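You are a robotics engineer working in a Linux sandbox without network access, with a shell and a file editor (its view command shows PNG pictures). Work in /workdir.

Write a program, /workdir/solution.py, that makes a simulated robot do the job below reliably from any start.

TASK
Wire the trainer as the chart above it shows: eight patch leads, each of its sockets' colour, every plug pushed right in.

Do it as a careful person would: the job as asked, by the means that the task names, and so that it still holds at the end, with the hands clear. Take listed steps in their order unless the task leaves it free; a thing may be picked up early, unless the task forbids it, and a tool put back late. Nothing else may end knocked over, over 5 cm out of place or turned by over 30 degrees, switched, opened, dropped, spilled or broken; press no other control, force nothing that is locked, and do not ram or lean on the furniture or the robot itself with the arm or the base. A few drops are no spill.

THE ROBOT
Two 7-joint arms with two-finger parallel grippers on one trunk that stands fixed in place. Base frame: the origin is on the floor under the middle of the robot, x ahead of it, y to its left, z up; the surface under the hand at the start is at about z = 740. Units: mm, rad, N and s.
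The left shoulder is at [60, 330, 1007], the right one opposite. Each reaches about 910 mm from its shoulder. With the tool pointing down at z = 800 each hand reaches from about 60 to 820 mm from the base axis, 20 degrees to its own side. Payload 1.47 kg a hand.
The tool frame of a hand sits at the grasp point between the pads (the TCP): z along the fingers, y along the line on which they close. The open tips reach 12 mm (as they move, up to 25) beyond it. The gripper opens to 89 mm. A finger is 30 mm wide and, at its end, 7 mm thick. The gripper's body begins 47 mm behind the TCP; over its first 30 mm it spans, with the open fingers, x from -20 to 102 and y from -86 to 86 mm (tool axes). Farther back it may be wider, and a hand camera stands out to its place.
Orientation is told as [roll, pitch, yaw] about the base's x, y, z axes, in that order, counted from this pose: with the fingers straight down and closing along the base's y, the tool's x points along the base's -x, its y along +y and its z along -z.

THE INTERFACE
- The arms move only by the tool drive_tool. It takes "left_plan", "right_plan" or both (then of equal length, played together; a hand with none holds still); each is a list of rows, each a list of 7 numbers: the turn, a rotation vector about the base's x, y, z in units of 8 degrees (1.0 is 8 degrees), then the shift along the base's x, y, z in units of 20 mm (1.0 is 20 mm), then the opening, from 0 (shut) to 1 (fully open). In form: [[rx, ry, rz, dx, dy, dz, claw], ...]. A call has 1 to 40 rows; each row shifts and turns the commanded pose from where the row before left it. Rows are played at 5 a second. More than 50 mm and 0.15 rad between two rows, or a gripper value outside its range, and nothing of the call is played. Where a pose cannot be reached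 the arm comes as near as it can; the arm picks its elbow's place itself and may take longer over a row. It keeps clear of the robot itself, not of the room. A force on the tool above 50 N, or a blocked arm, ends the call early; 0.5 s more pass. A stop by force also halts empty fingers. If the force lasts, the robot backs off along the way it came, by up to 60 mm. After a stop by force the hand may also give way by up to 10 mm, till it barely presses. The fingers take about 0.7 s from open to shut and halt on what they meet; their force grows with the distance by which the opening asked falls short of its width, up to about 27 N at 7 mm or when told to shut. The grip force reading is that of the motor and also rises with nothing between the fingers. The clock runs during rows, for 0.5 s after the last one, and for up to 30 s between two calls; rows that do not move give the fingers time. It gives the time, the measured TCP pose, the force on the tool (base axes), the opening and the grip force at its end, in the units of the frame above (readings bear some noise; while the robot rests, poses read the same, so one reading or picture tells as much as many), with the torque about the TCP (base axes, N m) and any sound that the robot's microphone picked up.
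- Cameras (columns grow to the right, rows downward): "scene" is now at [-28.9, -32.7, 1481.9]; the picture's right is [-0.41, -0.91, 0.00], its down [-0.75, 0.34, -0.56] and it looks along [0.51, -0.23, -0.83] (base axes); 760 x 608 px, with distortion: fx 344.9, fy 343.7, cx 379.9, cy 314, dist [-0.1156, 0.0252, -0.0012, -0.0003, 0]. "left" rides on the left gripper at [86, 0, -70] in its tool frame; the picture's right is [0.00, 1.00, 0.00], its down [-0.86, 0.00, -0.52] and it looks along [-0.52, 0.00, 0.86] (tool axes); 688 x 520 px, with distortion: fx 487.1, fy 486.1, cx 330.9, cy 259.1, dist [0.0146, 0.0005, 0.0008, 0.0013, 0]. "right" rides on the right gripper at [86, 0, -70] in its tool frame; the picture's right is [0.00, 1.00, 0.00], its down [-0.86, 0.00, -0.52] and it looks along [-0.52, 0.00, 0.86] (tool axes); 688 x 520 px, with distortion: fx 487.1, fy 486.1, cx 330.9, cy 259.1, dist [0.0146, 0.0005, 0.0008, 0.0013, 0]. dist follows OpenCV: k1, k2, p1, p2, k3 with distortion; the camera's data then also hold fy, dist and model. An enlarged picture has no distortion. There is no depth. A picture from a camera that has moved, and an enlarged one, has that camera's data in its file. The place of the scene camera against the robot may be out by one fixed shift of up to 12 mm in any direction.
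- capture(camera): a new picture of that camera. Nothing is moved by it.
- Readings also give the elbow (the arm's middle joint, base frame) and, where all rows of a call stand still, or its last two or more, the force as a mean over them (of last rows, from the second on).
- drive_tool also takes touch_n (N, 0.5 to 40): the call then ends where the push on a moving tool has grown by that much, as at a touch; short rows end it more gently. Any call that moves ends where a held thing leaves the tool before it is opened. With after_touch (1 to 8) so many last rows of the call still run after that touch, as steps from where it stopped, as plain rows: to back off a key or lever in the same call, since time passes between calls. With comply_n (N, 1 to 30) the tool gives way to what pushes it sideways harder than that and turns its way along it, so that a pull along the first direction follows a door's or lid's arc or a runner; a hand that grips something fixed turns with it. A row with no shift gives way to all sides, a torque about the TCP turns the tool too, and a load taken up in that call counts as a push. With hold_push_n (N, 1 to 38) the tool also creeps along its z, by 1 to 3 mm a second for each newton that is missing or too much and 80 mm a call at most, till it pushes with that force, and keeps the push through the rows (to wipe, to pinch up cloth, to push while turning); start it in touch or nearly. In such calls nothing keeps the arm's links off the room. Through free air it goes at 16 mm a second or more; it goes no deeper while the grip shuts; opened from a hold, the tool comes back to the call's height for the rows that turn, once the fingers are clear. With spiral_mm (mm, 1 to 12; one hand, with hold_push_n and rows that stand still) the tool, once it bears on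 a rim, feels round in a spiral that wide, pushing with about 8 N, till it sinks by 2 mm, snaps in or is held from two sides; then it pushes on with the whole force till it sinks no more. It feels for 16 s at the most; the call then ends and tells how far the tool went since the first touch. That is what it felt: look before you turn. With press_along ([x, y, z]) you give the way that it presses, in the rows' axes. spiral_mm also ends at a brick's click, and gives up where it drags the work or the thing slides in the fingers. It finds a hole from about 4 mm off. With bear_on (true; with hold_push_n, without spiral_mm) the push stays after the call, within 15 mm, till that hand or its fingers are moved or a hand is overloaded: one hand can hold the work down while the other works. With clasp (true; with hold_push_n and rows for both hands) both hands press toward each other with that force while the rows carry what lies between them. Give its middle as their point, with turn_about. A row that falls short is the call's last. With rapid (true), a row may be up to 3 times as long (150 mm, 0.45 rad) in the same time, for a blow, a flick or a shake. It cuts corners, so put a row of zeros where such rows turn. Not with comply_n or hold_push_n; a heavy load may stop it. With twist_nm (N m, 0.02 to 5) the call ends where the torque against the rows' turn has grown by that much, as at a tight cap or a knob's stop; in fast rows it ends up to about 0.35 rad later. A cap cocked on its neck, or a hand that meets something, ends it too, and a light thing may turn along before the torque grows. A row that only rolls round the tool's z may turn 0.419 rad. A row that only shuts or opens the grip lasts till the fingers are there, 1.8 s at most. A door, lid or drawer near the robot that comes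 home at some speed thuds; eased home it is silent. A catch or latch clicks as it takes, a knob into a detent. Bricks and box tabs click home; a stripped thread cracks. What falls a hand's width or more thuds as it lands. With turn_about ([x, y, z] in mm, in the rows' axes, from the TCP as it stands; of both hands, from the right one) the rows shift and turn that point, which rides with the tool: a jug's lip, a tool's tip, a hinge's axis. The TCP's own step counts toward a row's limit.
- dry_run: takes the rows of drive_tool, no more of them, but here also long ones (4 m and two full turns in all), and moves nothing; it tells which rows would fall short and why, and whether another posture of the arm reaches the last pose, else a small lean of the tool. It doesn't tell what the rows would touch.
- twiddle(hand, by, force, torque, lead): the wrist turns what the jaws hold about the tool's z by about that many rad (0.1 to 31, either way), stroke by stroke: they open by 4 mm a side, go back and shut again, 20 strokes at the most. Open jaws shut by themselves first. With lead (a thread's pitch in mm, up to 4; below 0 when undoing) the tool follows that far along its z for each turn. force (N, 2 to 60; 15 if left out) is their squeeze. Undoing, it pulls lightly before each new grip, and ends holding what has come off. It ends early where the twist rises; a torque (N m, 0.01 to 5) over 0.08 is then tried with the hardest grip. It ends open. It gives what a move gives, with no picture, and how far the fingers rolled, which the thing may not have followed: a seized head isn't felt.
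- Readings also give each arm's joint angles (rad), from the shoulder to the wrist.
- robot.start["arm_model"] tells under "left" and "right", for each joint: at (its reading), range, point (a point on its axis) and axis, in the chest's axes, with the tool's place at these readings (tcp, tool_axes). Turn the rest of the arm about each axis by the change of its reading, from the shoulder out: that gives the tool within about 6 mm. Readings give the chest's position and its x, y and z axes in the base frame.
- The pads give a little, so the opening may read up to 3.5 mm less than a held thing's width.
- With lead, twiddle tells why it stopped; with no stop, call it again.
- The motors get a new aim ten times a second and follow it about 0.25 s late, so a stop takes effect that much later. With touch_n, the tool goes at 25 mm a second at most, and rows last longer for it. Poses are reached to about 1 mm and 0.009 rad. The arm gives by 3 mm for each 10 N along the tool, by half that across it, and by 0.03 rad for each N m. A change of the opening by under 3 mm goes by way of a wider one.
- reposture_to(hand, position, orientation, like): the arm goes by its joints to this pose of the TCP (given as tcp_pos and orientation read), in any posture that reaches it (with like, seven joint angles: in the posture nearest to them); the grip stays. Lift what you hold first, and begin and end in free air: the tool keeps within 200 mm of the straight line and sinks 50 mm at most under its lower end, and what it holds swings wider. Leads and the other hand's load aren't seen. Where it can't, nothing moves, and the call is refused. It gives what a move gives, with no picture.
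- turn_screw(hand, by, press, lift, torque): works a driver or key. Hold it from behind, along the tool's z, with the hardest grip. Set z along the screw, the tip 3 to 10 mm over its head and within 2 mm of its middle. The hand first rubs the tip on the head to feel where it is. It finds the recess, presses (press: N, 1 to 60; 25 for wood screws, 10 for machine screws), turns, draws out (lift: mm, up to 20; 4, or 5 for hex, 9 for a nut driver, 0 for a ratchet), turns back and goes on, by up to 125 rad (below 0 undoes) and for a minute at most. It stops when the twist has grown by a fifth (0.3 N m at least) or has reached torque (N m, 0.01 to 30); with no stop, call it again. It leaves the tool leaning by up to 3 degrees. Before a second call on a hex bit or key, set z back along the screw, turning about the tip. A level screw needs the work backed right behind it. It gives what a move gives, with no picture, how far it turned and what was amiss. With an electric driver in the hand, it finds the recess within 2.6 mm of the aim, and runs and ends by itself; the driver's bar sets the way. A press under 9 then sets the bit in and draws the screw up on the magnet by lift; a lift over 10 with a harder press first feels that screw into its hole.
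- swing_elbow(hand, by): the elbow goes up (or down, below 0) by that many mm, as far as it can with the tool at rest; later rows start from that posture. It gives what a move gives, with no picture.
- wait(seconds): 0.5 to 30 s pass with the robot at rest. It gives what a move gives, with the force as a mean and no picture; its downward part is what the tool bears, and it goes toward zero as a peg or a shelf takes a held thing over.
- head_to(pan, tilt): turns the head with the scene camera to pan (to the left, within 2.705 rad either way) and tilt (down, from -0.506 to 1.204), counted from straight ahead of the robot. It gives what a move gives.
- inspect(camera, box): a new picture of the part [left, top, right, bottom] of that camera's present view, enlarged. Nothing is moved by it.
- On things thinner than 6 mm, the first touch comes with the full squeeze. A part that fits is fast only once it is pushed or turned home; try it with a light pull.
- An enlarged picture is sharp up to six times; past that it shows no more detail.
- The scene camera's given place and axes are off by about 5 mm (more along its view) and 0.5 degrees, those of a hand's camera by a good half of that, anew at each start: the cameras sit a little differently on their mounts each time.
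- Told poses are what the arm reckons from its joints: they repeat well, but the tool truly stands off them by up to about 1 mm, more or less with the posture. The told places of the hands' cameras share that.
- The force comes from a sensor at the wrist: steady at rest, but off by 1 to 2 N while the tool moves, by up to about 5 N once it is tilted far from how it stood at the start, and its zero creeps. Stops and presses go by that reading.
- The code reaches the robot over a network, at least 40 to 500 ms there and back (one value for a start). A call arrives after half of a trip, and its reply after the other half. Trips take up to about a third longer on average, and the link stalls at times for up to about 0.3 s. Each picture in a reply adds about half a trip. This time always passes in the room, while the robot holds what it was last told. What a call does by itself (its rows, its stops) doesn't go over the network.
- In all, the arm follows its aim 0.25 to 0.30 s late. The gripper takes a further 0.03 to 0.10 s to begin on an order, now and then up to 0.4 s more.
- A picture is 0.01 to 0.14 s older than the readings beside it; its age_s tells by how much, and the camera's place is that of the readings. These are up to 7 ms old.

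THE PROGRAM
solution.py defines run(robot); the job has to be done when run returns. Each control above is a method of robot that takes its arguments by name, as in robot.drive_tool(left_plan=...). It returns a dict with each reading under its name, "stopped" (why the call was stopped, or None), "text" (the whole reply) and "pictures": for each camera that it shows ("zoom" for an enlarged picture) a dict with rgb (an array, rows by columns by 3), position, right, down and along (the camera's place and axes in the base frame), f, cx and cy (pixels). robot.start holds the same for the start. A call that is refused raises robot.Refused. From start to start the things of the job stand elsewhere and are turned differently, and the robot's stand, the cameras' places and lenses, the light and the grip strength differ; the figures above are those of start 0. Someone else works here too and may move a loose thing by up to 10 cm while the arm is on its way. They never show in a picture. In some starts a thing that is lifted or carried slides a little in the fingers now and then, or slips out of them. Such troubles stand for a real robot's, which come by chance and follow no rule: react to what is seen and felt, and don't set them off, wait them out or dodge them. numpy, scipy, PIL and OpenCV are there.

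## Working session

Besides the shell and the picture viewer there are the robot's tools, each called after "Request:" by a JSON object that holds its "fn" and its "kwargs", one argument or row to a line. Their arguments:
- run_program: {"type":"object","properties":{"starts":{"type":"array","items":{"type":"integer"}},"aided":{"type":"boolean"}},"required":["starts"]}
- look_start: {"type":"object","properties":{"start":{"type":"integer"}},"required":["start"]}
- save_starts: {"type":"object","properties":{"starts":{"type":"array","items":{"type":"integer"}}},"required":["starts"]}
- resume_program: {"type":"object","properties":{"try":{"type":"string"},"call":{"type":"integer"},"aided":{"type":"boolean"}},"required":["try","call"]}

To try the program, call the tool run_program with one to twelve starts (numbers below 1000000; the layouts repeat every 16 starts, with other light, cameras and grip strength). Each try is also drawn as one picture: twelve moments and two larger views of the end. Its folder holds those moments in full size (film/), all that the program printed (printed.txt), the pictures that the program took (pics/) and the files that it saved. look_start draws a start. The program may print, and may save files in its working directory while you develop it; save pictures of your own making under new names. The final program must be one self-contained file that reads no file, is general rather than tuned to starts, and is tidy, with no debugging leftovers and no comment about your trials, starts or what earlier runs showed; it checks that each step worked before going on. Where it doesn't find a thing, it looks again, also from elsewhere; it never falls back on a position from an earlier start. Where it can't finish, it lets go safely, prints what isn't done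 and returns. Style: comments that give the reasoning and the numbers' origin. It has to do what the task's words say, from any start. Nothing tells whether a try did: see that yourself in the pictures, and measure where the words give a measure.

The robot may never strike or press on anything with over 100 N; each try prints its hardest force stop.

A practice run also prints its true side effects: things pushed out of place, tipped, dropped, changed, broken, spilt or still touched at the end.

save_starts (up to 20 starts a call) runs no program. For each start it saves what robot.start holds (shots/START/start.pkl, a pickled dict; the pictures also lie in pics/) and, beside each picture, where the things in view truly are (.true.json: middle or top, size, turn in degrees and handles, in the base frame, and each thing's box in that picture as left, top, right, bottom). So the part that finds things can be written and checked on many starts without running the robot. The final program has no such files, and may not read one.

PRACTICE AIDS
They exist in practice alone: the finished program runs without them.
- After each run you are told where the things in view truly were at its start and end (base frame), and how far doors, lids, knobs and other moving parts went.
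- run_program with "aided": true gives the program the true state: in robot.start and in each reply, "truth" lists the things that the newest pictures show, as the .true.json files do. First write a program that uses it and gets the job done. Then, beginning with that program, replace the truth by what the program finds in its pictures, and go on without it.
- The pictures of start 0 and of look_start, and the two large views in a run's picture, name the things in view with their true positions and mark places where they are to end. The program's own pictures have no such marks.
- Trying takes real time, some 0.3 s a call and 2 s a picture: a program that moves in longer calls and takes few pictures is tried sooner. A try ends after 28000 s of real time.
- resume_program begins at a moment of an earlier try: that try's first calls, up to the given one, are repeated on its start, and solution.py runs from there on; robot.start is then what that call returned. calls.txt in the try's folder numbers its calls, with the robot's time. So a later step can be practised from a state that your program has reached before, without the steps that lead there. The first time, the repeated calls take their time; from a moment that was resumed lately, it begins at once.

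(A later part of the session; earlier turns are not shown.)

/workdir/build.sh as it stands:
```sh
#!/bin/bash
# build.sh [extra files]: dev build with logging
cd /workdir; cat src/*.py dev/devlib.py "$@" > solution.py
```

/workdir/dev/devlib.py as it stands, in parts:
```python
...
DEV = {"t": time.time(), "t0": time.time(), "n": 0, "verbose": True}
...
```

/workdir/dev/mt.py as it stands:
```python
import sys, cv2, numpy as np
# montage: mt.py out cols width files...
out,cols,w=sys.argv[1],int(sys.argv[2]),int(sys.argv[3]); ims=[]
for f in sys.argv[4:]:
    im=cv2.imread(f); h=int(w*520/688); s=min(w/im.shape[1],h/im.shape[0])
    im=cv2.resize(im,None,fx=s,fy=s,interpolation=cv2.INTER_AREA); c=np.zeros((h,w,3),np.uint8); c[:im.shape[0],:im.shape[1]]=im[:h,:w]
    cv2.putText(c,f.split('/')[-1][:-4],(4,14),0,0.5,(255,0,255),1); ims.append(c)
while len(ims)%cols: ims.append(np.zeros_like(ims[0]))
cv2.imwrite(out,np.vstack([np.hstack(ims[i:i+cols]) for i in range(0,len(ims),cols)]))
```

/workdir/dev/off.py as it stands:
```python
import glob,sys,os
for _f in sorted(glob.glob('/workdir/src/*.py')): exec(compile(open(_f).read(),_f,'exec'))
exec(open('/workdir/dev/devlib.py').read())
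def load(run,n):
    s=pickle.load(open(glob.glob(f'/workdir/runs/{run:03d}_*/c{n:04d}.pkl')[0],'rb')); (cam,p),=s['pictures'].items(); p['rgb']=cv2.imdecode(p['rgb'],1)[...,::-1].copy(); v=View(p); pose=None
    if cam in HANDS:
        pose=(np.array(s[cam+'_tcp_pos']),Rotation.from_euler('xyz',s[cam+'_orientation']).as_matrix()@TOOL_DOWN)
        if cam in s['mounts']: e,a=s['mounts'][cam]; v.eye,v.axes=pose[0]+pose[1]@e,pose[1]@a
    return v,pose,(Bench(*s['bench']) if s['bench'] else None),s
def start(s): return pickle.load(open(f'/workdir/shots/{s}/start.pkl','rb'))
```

Request:
{"fn": "resume_program", "kwargs": {
  "try": "runs/006_start1",
  "call": 30,
  "aided": true
}}

```text
start 1: the program ran to its end; ended at 63 s after 30 calls; force stops 0; side effects: none; picture: runs/007_start1/film.png
truly, at the start (base frame, mm): red patch lead middle [349.0, 257.0, 746.0]; red plug middle [290.0, 174.0, 746.0], turned -6.0 degrees; red plug middle [328.0, 171.0, 746.0], turned -6.0 degrees; blue patch lead middle [659.0, 348.0, 743.0]; blue plug middle [583.0, 281.0, 746.0], turned -38.0 degrees; blue plug middle [613.0, 258.0, 746.0], turned -38.0 degrees; yellow patch lead middle [292.0, 348.0, 743.0]; yellow plug middle [290.0, 246.0, 746.0], turned 9.0 degrees; yellow plug middle [327.0, 252.0, 746.0], turned 9.0 degrees; yellow patch lead middle [481.0, -362.0, 743.0]; yellow plug middle [459.0, -263.0, 746.0], turned 1.0 degrees; yellow plug middle [497.0, -262.0, 746.0], turned 1.0 degrees; yellow patch lead middle [459.0, 325.0, 743.0]; yellow plug middle [458.0, 223.0, 746.0], turned 10.0 degrees; yellow plug middle [495.0, 230.0, 746.0], turned 10.0 degrees; green patch lead middle [395.0, -300.0, 743.0]
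truly, at the end (base frame, mm): red patch lead middle [349.0, 257.0, 746.0]; red plug middle [290.0, 174.0, 746.0], turned -6.0 degrees; red plug middle [328.0, 171.0, 746.0], turned -6.0 degrees; blue patch lead middle [659.0, 348.0, 743.0]; yellow patch lead middle [292.0, 348.0, 743.0]; yellow plug middle [290.0, 246.0, 746.0], turned 9.0 degrees; yellow plug middle [327.0, 252.0, 746.0], turned 9.0 degrees; yellow patch lead middle [481.0, -362.0, 743.0]; yellow plug middle [459.0, -263.0, 746.0], turned 1.0 degrees; yellow plug middle [497.0, -262.0, 746.0], turned 1.0 degrees; yellow patch lead middle [347.0, 30.0, 793.0]; yellow plug middle [278.0, 130.0, 746.0], turned 24.0 degrees; yellow plug middle [468.0, 31.0, 807.0], turned 95.0 degrees; green patch lead middle [395.0, -300.0, 743.0]; green plug middle [377.0, -200.0, 746.0], turned -1.0 degrees; green plug middle [415.0, -200.0, 746.0], turned -1.0 degrees
'red patch lead', 'centre': [349.0, 257.0, 746.0], 'corners': [[391.0, 298.0, 742.0], [370.0, 312.0, 744.0], [293.0, 202.0, 746.0], [331.0, 198.0, 746.0]], 'top_z': 752.0}, {'name': 'red plug', 'centre': [290.0, 174.0, 746.0], 'size': [13.0, 13.0, 52.0], 'yaw': -6.0, 'tilt': 90, 'foot_top_z': [738.0, 754.0]}, {'name': 'red plug', 'centre': [328.0, 171.0, 746.0], 'size': [13.0, 13.0, 52.0], 'yaw': -6.0, 'tilt': 90, 'foot_top_z': [738.0, 754.0]}, {'name': 'blue patch lead', 'centre': [659.0, 348.0, 743.0], 'corners': [[705.0, 388.0, 742.0], [682.0, 403.0, 742.0], [600.0, 304.0, 746.0], [630.0, 280.0, 746.0]], 'top_z': 746.0}, {'name': 'blue plug', 'centre': [583.0, 281.0, 746.0], 'size': [13.0, 13.0, 52.0], 'yaw': -38.0, 'tilt': 90, 'foot_top_z': [738.0, 754.0]}, {'name': 'blue plug', 'centre': [613.0, 258.0, 746.0], 'size': [13.0, 13.0, 52.0], 'yaw':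 -38.0, 'tilt': 90, 'foot_top_z': [738.0, 754.0]}, {'name': 'yellow patch lead', 'centre': [292.0, 348.0, 743.0], 'corners': [[323.0, 280.0, 746.0], [298.0, 406.0, 742.0], [267.0, 401.0, 742.0], [285.0, 274.0, 746.0]], 'top_z': 746.0}, {'name': 'yellow plug', 'centre': [290.0, 246.0, 746.0], 'size': [13.0, 13.0, 52.0], 'yaw': 9.0, 'tilt': 90, 'foot_top_z': [738.0, 754.0]}, {'name': 'yellow plug', 'centre': [327.0, 252.0, 746.0], 'size': [13.0, 13.0, 52.0], 'yaw': 9.0, 'tilt': 90, 'foot_top_z': [738.0, 754.0]}, {'name': 'yellow patch lead', 'centre': [481.0, -362.0, 743.0], 'corners': [[497.0, -418.0, 742.0], [498.0, -290.0, 746.0], [460.0, -291.0, 746.0], [470.0, -422.0, 742.0]], 'top_z': 746.0}, {'name': 'yellow plug', 'centre': [459.0, -263.0, 746.0], 'size': [13.0, 13.0, 52.0], 'yaw': 1.0, 'tilt': 90, 'foot_top_z': [738.0, 754.0]}, {'name': 'yellow plug', 'centre': [497.0, -262.0, 746.0], 'size': [13.0, 13.0, 52.0], 'yaw': 1.0, 'tilt': 90, 'foot_top_z': [738.0, 754.0]}, {'name': 'yellow patch lead', 'centre': [347.0, 30.0, 793.0], 'corners': [[448.0, 31.0, 827.0], [290.0, 104.0, 746.0], [316.0, -3.0, 791.0], [448.0, 31.0, 827.0]], 'top_z': 839.0}, {'name': 'yellow plug', 'centre': [278.0, 130.0, 746.0], 'size': [13.0, 13.0, 52.0], 'yaw': 24.0, 'tilt': 90, 'foot_top_z': [738.0, 755.0]}, {'name': 'yellow plug', 'centre': [468.0, 31.0, 807.0], 'size': [13.0, 13.0, 52.0], 'yaw': 95.0, 'tilt': 45, 'foot_top_z': [784.0, 831.0]}, {'name': 'green patch lead', 'centre': [395.0, -300.0, 743.0], 'corners': [[410.0, -356.0, 742.0], [415.0, -228.0, 746.0], [377.0, -228.0, 746.0], [380.0, -356.0, 742.0]], 'top_z': 746.0}]
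```

```bash
cd /workdir; grep -v "^left_\|^right_\|^chest\|^\[{\|capture" runs/007_start1/printed.txt | cut -c1-200; P=runs/007_start1/pics; python3 dev/mt.py tmp/a.png 3 500 $(ls $P/*.png | tail -6 )
```

```text
in depth 4.8 lat -0.9 -0.3 Fn 1.7 lat -1.4 -2.0 12.1 [-0.02, 0.06, -0.07] None []
in depth 5.3 lat -1.4 -0.4 Fn 3.3 lat -1.7 -1.3 12.1 [-0.03, 0.05, -0.05] None []
in depth 8.0 lat -1.3 -0.6 Fn 2.5 lat -0.6 -1.7 12.1 [-0.09, 0.01, -0.07] None []
in depth 9.9 lat -1.2 -0.4 Fn 3.6 lat 0.2 -1.7 12.1 [-0.04, 0.03, -0.09] None []
in depth 10.6 lat -1.4 -0.2 Fn 5.5 lat -0.3 -1.1 12.1 [-0.05, 0.03, -0.09] None []
in depth 11.2 lat -1.1 -0.4 Fn 7.8 lat -1.1 0.1 12.1 [-0.06, 0.09, -0.11] None []
in depth 12.0 lat -1.0 -0.3 Fn 10.4 lat -1.3 0.5 12.1 [-0.05, 0.07, -0.08] None []
in depth 15.4 lat -1.0 -0.2 Fn 8.1 lat -0.4 -0.2 12.1 [-0.09, 0.04, -0.1] None []
in depth 16.3 lat -0.9 -0.4 Fn 10.3 lat -0.1 0.5 12.1 [-0.09, 0.08, -0.12] None []
in depth 16.4 lat -1.0 -0.9 Fn 15.0 lat -0.6 1.5 12.1 [-0.11, 0.1, -0.16] None []
in depth 16.5 lat -1.0 -1.4 Fn 19.4 lat 0.1 2.9 12.1 [-0.27, 0.12, -0.24] None []
in depth 17.1 lat -1.2 -1.7 Fn 21.9 lat 0.4 3.6 12.1 [-0.29, 0.14, -0.29] None []
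out depth 17.1 lat -1.2 -1.8 Fn 17.5 lat -0.7 1.5 12.1 [-0.31, 0.12, -0.28] None []
out depth 17.1 lat -1.3 -1.6 Fn 12.9 lat 0.0 -0.2 12.1 [-0.27, 0.08, -0.2] None []
out depth 17.2 lat -1.2 -1.3 Fn 7.8 lat -0.7 -1.5 12.1 [-0.18, 0.09, -0.2] None []
out depth 17.2 lat -1.1 -1.2 Fn 5.2 lat -1.1 -1.1 12.1 [-0.14, 0.06, -0.14] None []
out depth 17.2 lat -1.0 -0.9 Fn 0.4 lat -0.4 -2.9 12.1 [-0.08, 0.01, -0.05] None []
out depth 17.3 lat -0.4 -0.1 Fn -3.7 lat -1.7 -3.8 12.1 [0.07, -0.03, 0.06] None []
out depth 16.6 lat -0.4 0.8 Fn -7.8 lat -0.8 -3.5 12.1 [0.12, -0.07, 0.1] None []
[25 56s 88r]     drive_tool left 3.9s 4.0r [460.   53.  824.1] F [-0.4 -0.1  0.4] w 12.1 q [ 0.21  0.68 -0.14  2.26 -1.39 -1.08 -0.65] stopped in row 16 (left hand): the force on the tool changed by a
touch depth 17.9 lat -1.2 -2.1 Fn 0.6 lat -0.0 -0.1 12.1 [0.01, 0.03, -0.02] stopped in row 16 (left hand): the force on the tool changed []
open depth 18.0 lat -1.4 -2.0 Fn 0.4 lat -0.2 -0.3 22.0 [0.05, -0.03, 0.06] None []
```

View /workdir/tmp/a.png

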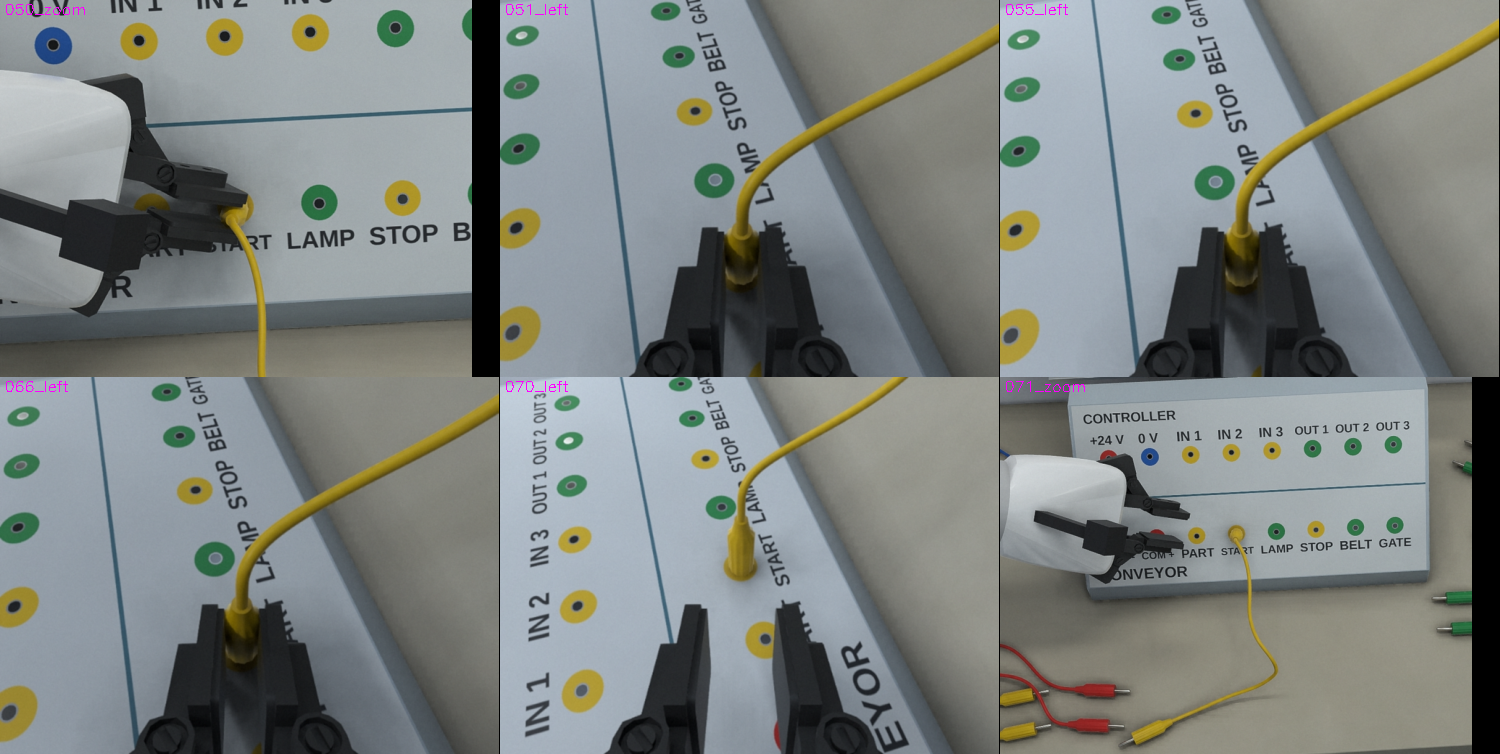

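```bash
cd /workdir && ls -la . src dev && cat build.sh
```

```text
.:
total 76
drwxr-xr-x  9 agent agent  4096 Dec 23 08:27 .
drwxr-xr-x 22 root  root   4096 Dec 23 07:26 ..
-rwxr-xr-x  1 agent agent   120 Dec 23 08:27 build.sh
drwxr-xr-x  2 agent agent  4096 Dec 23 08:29 dev
drwxr-xr-x  2 agent agent  4096 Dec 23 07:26 pics
drwxr-xr-x  8 agent agent  4096 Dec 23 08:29 runs
drwxr-xr-x 18 agent agent  4096 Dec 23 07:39 shots
-rw-r--r--  1 agent agent 31707 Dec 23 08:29 solution.py
drwxr-xr-x  2 agent agent  4096 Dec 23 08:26 src
drwxr-xr-x  3 agent agent  4096 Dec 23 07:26 start0
drwxr-xr-x  2 agent agent  4096 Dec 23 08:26 tmp

dev:
total 48
drwxr-xr-x 2 agent agent 4096 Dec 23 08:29 .
drwxr-xr-x 9 agent agent 4096 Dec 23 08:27 ..
-rw-r--r-- 1 agent agent 3037 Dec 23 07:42 base0.py
-rw-r--r-- 1 agent agent 1333 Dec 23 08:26 devlib.py
-rw-r--r-- 1 agent agent 1112 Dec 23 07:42 e1.py
-rw-r--r-- 1 agent agent 1465 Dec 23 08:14 e2.py
-rw-r--r-- 1 agent agent 1689 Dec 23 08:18 e3.py
-rw-r--r-- 1 agent agent 2302 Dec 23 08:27 e4.py
-rw-r--r-- 1 agent agent 1228 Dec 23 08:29 e5.py
-rw-r--r-- 1 agent agent 1737 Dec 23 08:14 kin0.py
-rw-r--r-- 1 agent agent  594 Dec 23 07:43 mt.py
-rw-r--r-- 1 agent agent  734 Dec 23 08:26 off.py

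src:
total 44
drwxr-xr-x 2 agent agent 4096 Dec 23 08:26 .
drwxr-xr-x 9 agent agent 4096 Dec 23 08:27 ..
-rw-r--r-- 1 agent agent 4191 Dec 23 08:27 10_geometry.py
-rw-r--r-- 1 agent agent 7771 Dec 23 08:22 20_arm.py
-rw-r--r-- 1 agent agent 6752 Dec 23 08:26 30_camera.py
-rw-r--r-- 1 agent agent 7515 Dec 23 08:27 40_trainer.py
-rw-r--r-- 1 agent agent 2917 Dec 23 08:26 50_rig.py
#!/bin/bash
# build.sh [extra files]: dev build with logging
cd /workdir; cat src/*.py dev/devlib.py "$@" > solution.py
```

```bash
cd /workdir && cat src/10_geometry.py src/20_arm.py
```

```text
import numpy as np
import cv2
from scipy import ndimage
from scipy.optimize import least_squares
from scipy.spatial.transform import Rotation

UP = np.array([0.0, 0.0, 1.0])
TOOL_DOWN = np.diag([-1.0, 1.0, -1.0])   # tool axes (columns) at roll = pitch = yaw = 0
HANDS = ("left", "right")

# The trainer and its bench, measured from camera pictures (mm). The bench frame has its origin
# on the bench under the middle of the sloping face, x toward the wall, y to the left, z up.
PITCH, ROW_GAP, RING_R = 42.0, 84.0, 9.0
FACE_Z = 90.0                            # height of the face's middle
FACE_N = np.array([-1.0, 0.0, 1.0]) / np.sqrt(2)     # the face slopes at 45 degrees
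FACE_UP = np.array([1.0, 0.0, 1.0]) / np.sqrt(2)
BOX_FRONT, BOX_BACK, BOX_SIDE, BOX_TOP = -68.0, 120.0, 184.0, 159.0
BENCH_FRONT, BENCH_BACK, BENCH_SIDE = -255.0, 240.0, 728.0
# The chart is a board behind the trainer that leans back by 22 degrees.
CHART_FOOT, CHART_UP, CHART_SIDE = np.array([121.0, 0.0, 150.0]), np.array([0.375, 0.0, 0.927]), 210.0
# Sockets 0-7 are the upper row and 8-15 the lower one, each from left to right.
SOCKETS = np.array([FACE_Z * UP + row * ROW_GAP * FACE_UP + [0, (3.5 - i) * PITCH, 0]
                    for row in (0.5, -0.5) for i in range(8)])

# A plug, along its axis from the front face of its body (mm), measured from close pictures.
PIN_LEN, BODY_LEN, PLUG_LEN, BODY_R, CORD_R = 16.0, 31.0, 42.0, 6.5, 1.8
CORD_LEN = 280.0

# The lower corner of a nearly shut finger pad on the camera's side, in the tool frame.
PAD_CORNER = np.array([15.0, 0.0, 25.0])
FULL_OPEN = 89.0


def unit(v):
    v = np.asarray(v, float)
    return v / np.linalg.norm(v, axis=-1, keepdims=True)


def turn(axis, degrees):
    return Rotation.from_rotvec(unit(axis) * np.radians(degrees)).as_matrix()


def angle_between(Ra, Rb):
    return Rotation.from_matrix(Ra @ Rb.T).magnitude()


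def hold_frame(pin, back, slant):
    """Tool axes that hold a plug pointing along `pin`, with the hand on the side `back` of it
    and `slant` degrees between pin and fingers. The camera is then behind the plug."""
    pin = unit(pin)
    back = unit(back - pin * (back @ pin))
    c, s = np.cos(np.radians(slant)), np.sin(np.radians(slant))
    z, x = c * pin - s * back, -s * pin - c * back
    return np.column_stack([x, np.cross(z, x), z])


def line_of_poses(a, b, step=15.0, step_rad=0.08):
    """Evenly spaced poses (position, axes) after a, up to and including b."""
    rv = Rotation.from_matrix(b[1] @ a[1].T).as_rotvec()
    n = max(1, int(np.ceil(max(np.linalg.norm(b[0] - a[0]) / step, np.linalg.norm(rv) / step_rad))))
    return [(a[0] + (b[0] - a[0]) * k / n, Rotation.from_rotvec(rv * k / n).as_matrix() @ a[1])
            for k in range(1, n + 1)]


class Bench:
    """Where the bench frame lies in the robot's base frame."""

    def __init__(self, origin, yaw):
        self.origin, self.yaw = np.array(origin, float), float(yaw)
        self.axes = turn(UP, np.degrees(yaw))

    def point(self, p):
        return self.origin + np.asarray(p, float) @ self.axes.T

    def way(self, d):
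        return np.asarray(d, float) @ self.axes.T

    def local(self, p):
        return (np.asarray(p, float) - self.origin) @ self.axes

    @staticmethod
    def trainer_gap(q):
        """Distance of bench-frame points from the trainer's case (negative inside)."""
        over_face = (q - FACE_Z * UP) @ FACE_N
        profile = np.maximum.reduce([over_face, BOX_FRONT - q[..., 0], q[..., 0] - BOX_BACK,
                                     q[..., 2] - BOX_TOP])
        side = np.abs(q[..., 1]) - BOX_SIDE
        return np.where((profile > 0) & (side > 0), np.hypot(profile, side), np.maximum(profile, side))

    def gap(self, p):
        """Distance of base-frame points from bench top, trainer, chart, back wall and left wall."""
        q = self.local(p)
        chart = np.hypot(np.maximum((q - CHART_FOOT) @ np.cross(CHART_UP, [0, 1, 0]), 0),
                         np.maximum(np.abs(q[..., 1]) - CHART_SIDE, 0))
        return np.minimum.reduce([q[..., 2], BENCH_BACK - 10 - q[..., 0], BENCH_SIDE - q[..., 1],
                                  self.trainer_gap(q), chart - 10])


class Arm:
    """Kinematics of one arm from robot.start["arm_model"], with spheres for its bulk.

    drive_tool solves the joints locally and stalls at a joint's end, so postures are chosen here."""

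    # Spheres: (index of the joint that carries it, offset from that joint's point with all joints
    # at zero, radius). The radii are generous guesses from the scene camera's view of the arm.
    LINK_BALLS = [(1, (0, 0, 110), 68), (1, (0, 0, 200), 62), (3, (0, 0, 0), 100),
                  (3, (-77, 0, 95), 68), (3, (-77, 0, 180), 55), (3, (-77, 0, 260), 62),
                  (4, (0, 0, 0), 80), (5, (-76, 0, 0), 58), (5, (-76, 0, 60), 48)]
    # Spheres in the tool frame: flange, body, cable box, knuckles, camera and its bracket, fingers.
    HAND_BALLS = [((0, 0, -140), 42), ((0, 22, -100), 38), ((0, -22, -100), 38),
                  ((0, 50, -125), 25), ((0, -50, -125), 25), ((0, 30, -55), 22), ((0, -30, -55), 22),
                  ((86, 0, -72), 22), ((60, 0, -105), 16), ((0, 0, -15), 20), ((0, 0, 10), 10)]

    def __init__(self, start, hand):
        model, chest = start["arm_model"][hand], np.array(start["chest position"], float)
        self.hand = hand
        self.limits = np.array(model["range"], float)
        # Beyond these the wrist folds into the forearm, and the forearm into the upper arm.
        self.limits[5, 1] = min(self.limits[5, 1], 2.45)
        self.limits[3, 1] = min(self.limits[3, 1], 3.0)
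        self._set(np.array(model["point"]) + chest, unit(model["axis"]), np.array(model["tcp"]) + chest,
                  Rotation.from_matrix(np.array(model["tool_axes"]).T).as_matrix())
        tcp, axes, points, joint_axes, _ = self.chain(-np.array([model["at"]], float))
        self._set(points[0], joint_axes[0], tcp[0], axes[0])
        self.shoulder = self.points[0]
        self.radii = np.array([b[2] for b in self.LINK_BALLS] + [b[1] for b in self.HAND_BALLS], float)
        self.rng = np.random.default_rng(1)

    def _set(self, points, axes, tcp, tool):
        self.points, self.axes, self.tcp, self.tool = points, axes, tcp, tool
        self.skew = [np.cross(np.eye(3), a) for a in axes]

    def chain(self, Q):
        """For postures Q (n x 7): TCP, tool axes, joint points, joint axes and link rotations."""
        R, t = np.broadcast_to(np.eye(3), (len(Q), 3, 3)), np.zeros((len(Q), 3))
        points, axes, links = [], [], []
        sin, cos = np.sin(Q), np.cos(Q)
        for i, K in enumerate(self.skew):
            p = R @ self.points[i] + t
            points.append(p)
            axes.append(R @ self.axes[i])
            R = R @ (np.eye(3) + sin[:, i, None, None] * K + (1 - cos[:, i, None, None]) * (K @ K))
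            t = p - R @ self.points[i]
            links.append(R)
        return R @ self.tcp + t, R @ self.tool, np.stack(points, 1), np.stack(axes, 1), links

    def pose(self, q):
        tcp, axes = self.chain(np.array([q], float))[:2]
        return tcp[0], axes[0]

    def balls(self, Q):
        tcp, axes, points, _, links = self.chain(Q)
        return np.stack([points[:, j] + links[j] @ np.array(o, float) for j, o, _ in self.LINK_BALLS]
                        + [tcp + axes @ np.array(o, float) for o, _ in self.HAND_BALLS], 1)

    @staticmethod
    def _jacobian(tcp, points, axes):
        # Lengths count in units of 300 mm, so that they weigh about as much as radians.
        return np.concatenate([np.cross(axes, tcp[:, None] - points) / 300, axes], 2).transpose(0, 2, 1)

    def solve(self, pose, Q, rounds=40):
        """Damped least squares from each posture of Q. Returns the postures and which arrived."""
        Q = np.array(Q, float)
        low, high = self.limits[:, 0] + 0.06, self.limits[:, 1] - 0.06
        for _ in range(rounds + 1):
            tcp, R, points, axes, _ = self.chain(Q)
            miss = np.hstack([(pose[0] - tcp) / 300,
                              Rotation.from_matrix(pose[1] @ R.transpose(0, 2, 1)).as_rotvec()])
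            size = np.linalg.norm(miss, axis=1, keepdims=True)
            if size.max() < 5e-4:
                break
            J = self._jacobian(tcp, points, axes)
            # A joint near its end is moved less, and the spare freedom is used to lead it away.
            near = np.clip(1 - (high - Q) / 0.4, 0, 1) - np.clip(1 - (Q - low) / 0.4, 0, 1)
            away = -0.25 * near * np.abs(near) * np.minimum(1, 8 * size)
            W = J * (1.02 - np.abs(near) ** 2)[:, None]
            want = miss * np.minimum(1, 0.5 / (size + 1e-9)) - (J @ away[..., None])[..., 0]
            dual = np.linalg.solve(W @ J.transpose(0, 2, 1) + 4e-4 * np.eye(6), want[..., None])
            step = away + (W.transpose(0, 2, 1) @ dual)[..., 0]
            Q = np.clip(Q + step / np.maximum(1, np.abs(step).max(1, keepdims=True) / 0.6), low, high)
        return Q, size[:, 0] < 2e-3

    def postures(self, pose, near=None, count=48):
        """A spread of postures that reach the pose."""
        if np.linalg.norm(pose[0] - 247 * pose[1][:, 2] - self.shoulder) > 725:
            return np.zeros((0, 7))     # the wrist, 247 mm behind the TCP, is out of reach
        seeds = self.rng.uniform([-2.6, -1.2, -2.6, 1.0, -3, -1.3, -3], [2.6, 1.2, 2.6, 2.5, 3, 1.9, 3], (count, 7))
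        if near is not None:
            seeds[:count // 3] = near + self.rng.normal(size=(count // 3, 7)) * 0.45
            seeds[0] = near
        Q, ok = self.solve(pose, np.clip(seeds, *self.limits.T))
        return Q[ok]

    def follow(self, Q, poses):
        """Carry postures along a line of poses. Returns all steps (poses x n x 7) and which got through."""
        steps, good = [], np.ones(len(Q), bool)
        for pose in poses:
            nxt, ok = self.solve(pose, Q, 8)
            good &= ok & (np.abs(nxt - Q).max(1) < 0.45)
            Q = nxt
            steps.append(Q)
        return np.array(steps), good

    def strain(self, Q):
        """A cost that grows near the ends of the joints and near singular postures."""
        tcp, _, points, axes, _ = self.chain(Q)
        weakest = np.linalg.svd(self._jacobian(tcp, points, axes), compute_uv=False)[:, -1]
        room = np.minimum(Q - self.limits[:, 0], self.limits[:, 1] - Q)
        return (6 * (np.clip(1 - room / 0.45, 0, 1) ** 2).sum(1)
                + 8 * np.clip(1 - weakest / 0.25, 0, 1) ** 2)

    def clearance(self, Q, bench, other=None):
        """Per posture: how far the links, and how far the hand, stay from the room and the robot."""
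        B, r, n = self.balls(Q), self.radii, len(self.LINK_BALLS)
        gap = bench.gap(B) if bench is not None else B[..., 2] - 900
        # The mast of the head stands at x = -100; the arm's own column is under its shoulder.
        gap = np.minimum(gap, np.hypot(B[..., 0] + 100, B[..., 1]) - np.where(B[..., 2] > 1350, 130, 60))
        column = B[:, 3:] - self.shoulder
        column[..., 2] = np.maximum(column[..., 2], 0)
        gap[:, 3:] = np.minimum(gap[:, 3:], np.linalg.norm(column, axis=2) - 85)
        upper = np.linalg.norm(B[:, 6:, None] - B[:, None, :3], axis=3) - r[:3]
        gap[:, 6:] = np.minimum(gap[:, 6:], upper.min(2))
        fore = np.linalg.norm(B[:, n:, None] - B[:, None, 3:6], axis=3) - r[3:6]
        gap[:, n:] = np.minimum(gap[:, n:], fore.min(2) + 10)
        if other is not None:
            gap = np.minimum(gap, (np.linalg.norm(B[:, :, None] - other[0], axis=3) - other[1]).min(2) - 15)
        gap -= r
        return gap[:, :n].min(1), gap[:, n:].min(1)

    def bulk(self, q):
        """Centres and radii of the whole arm at a posture, as an obstacle for the other one."""
        column = self.shoulder + np.outer([0, -120, -240], UP)
        return np.vstack([self.balls(np.array([q], float))[0], column]), np.r_[self.radii, 105, 70, 70]
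```

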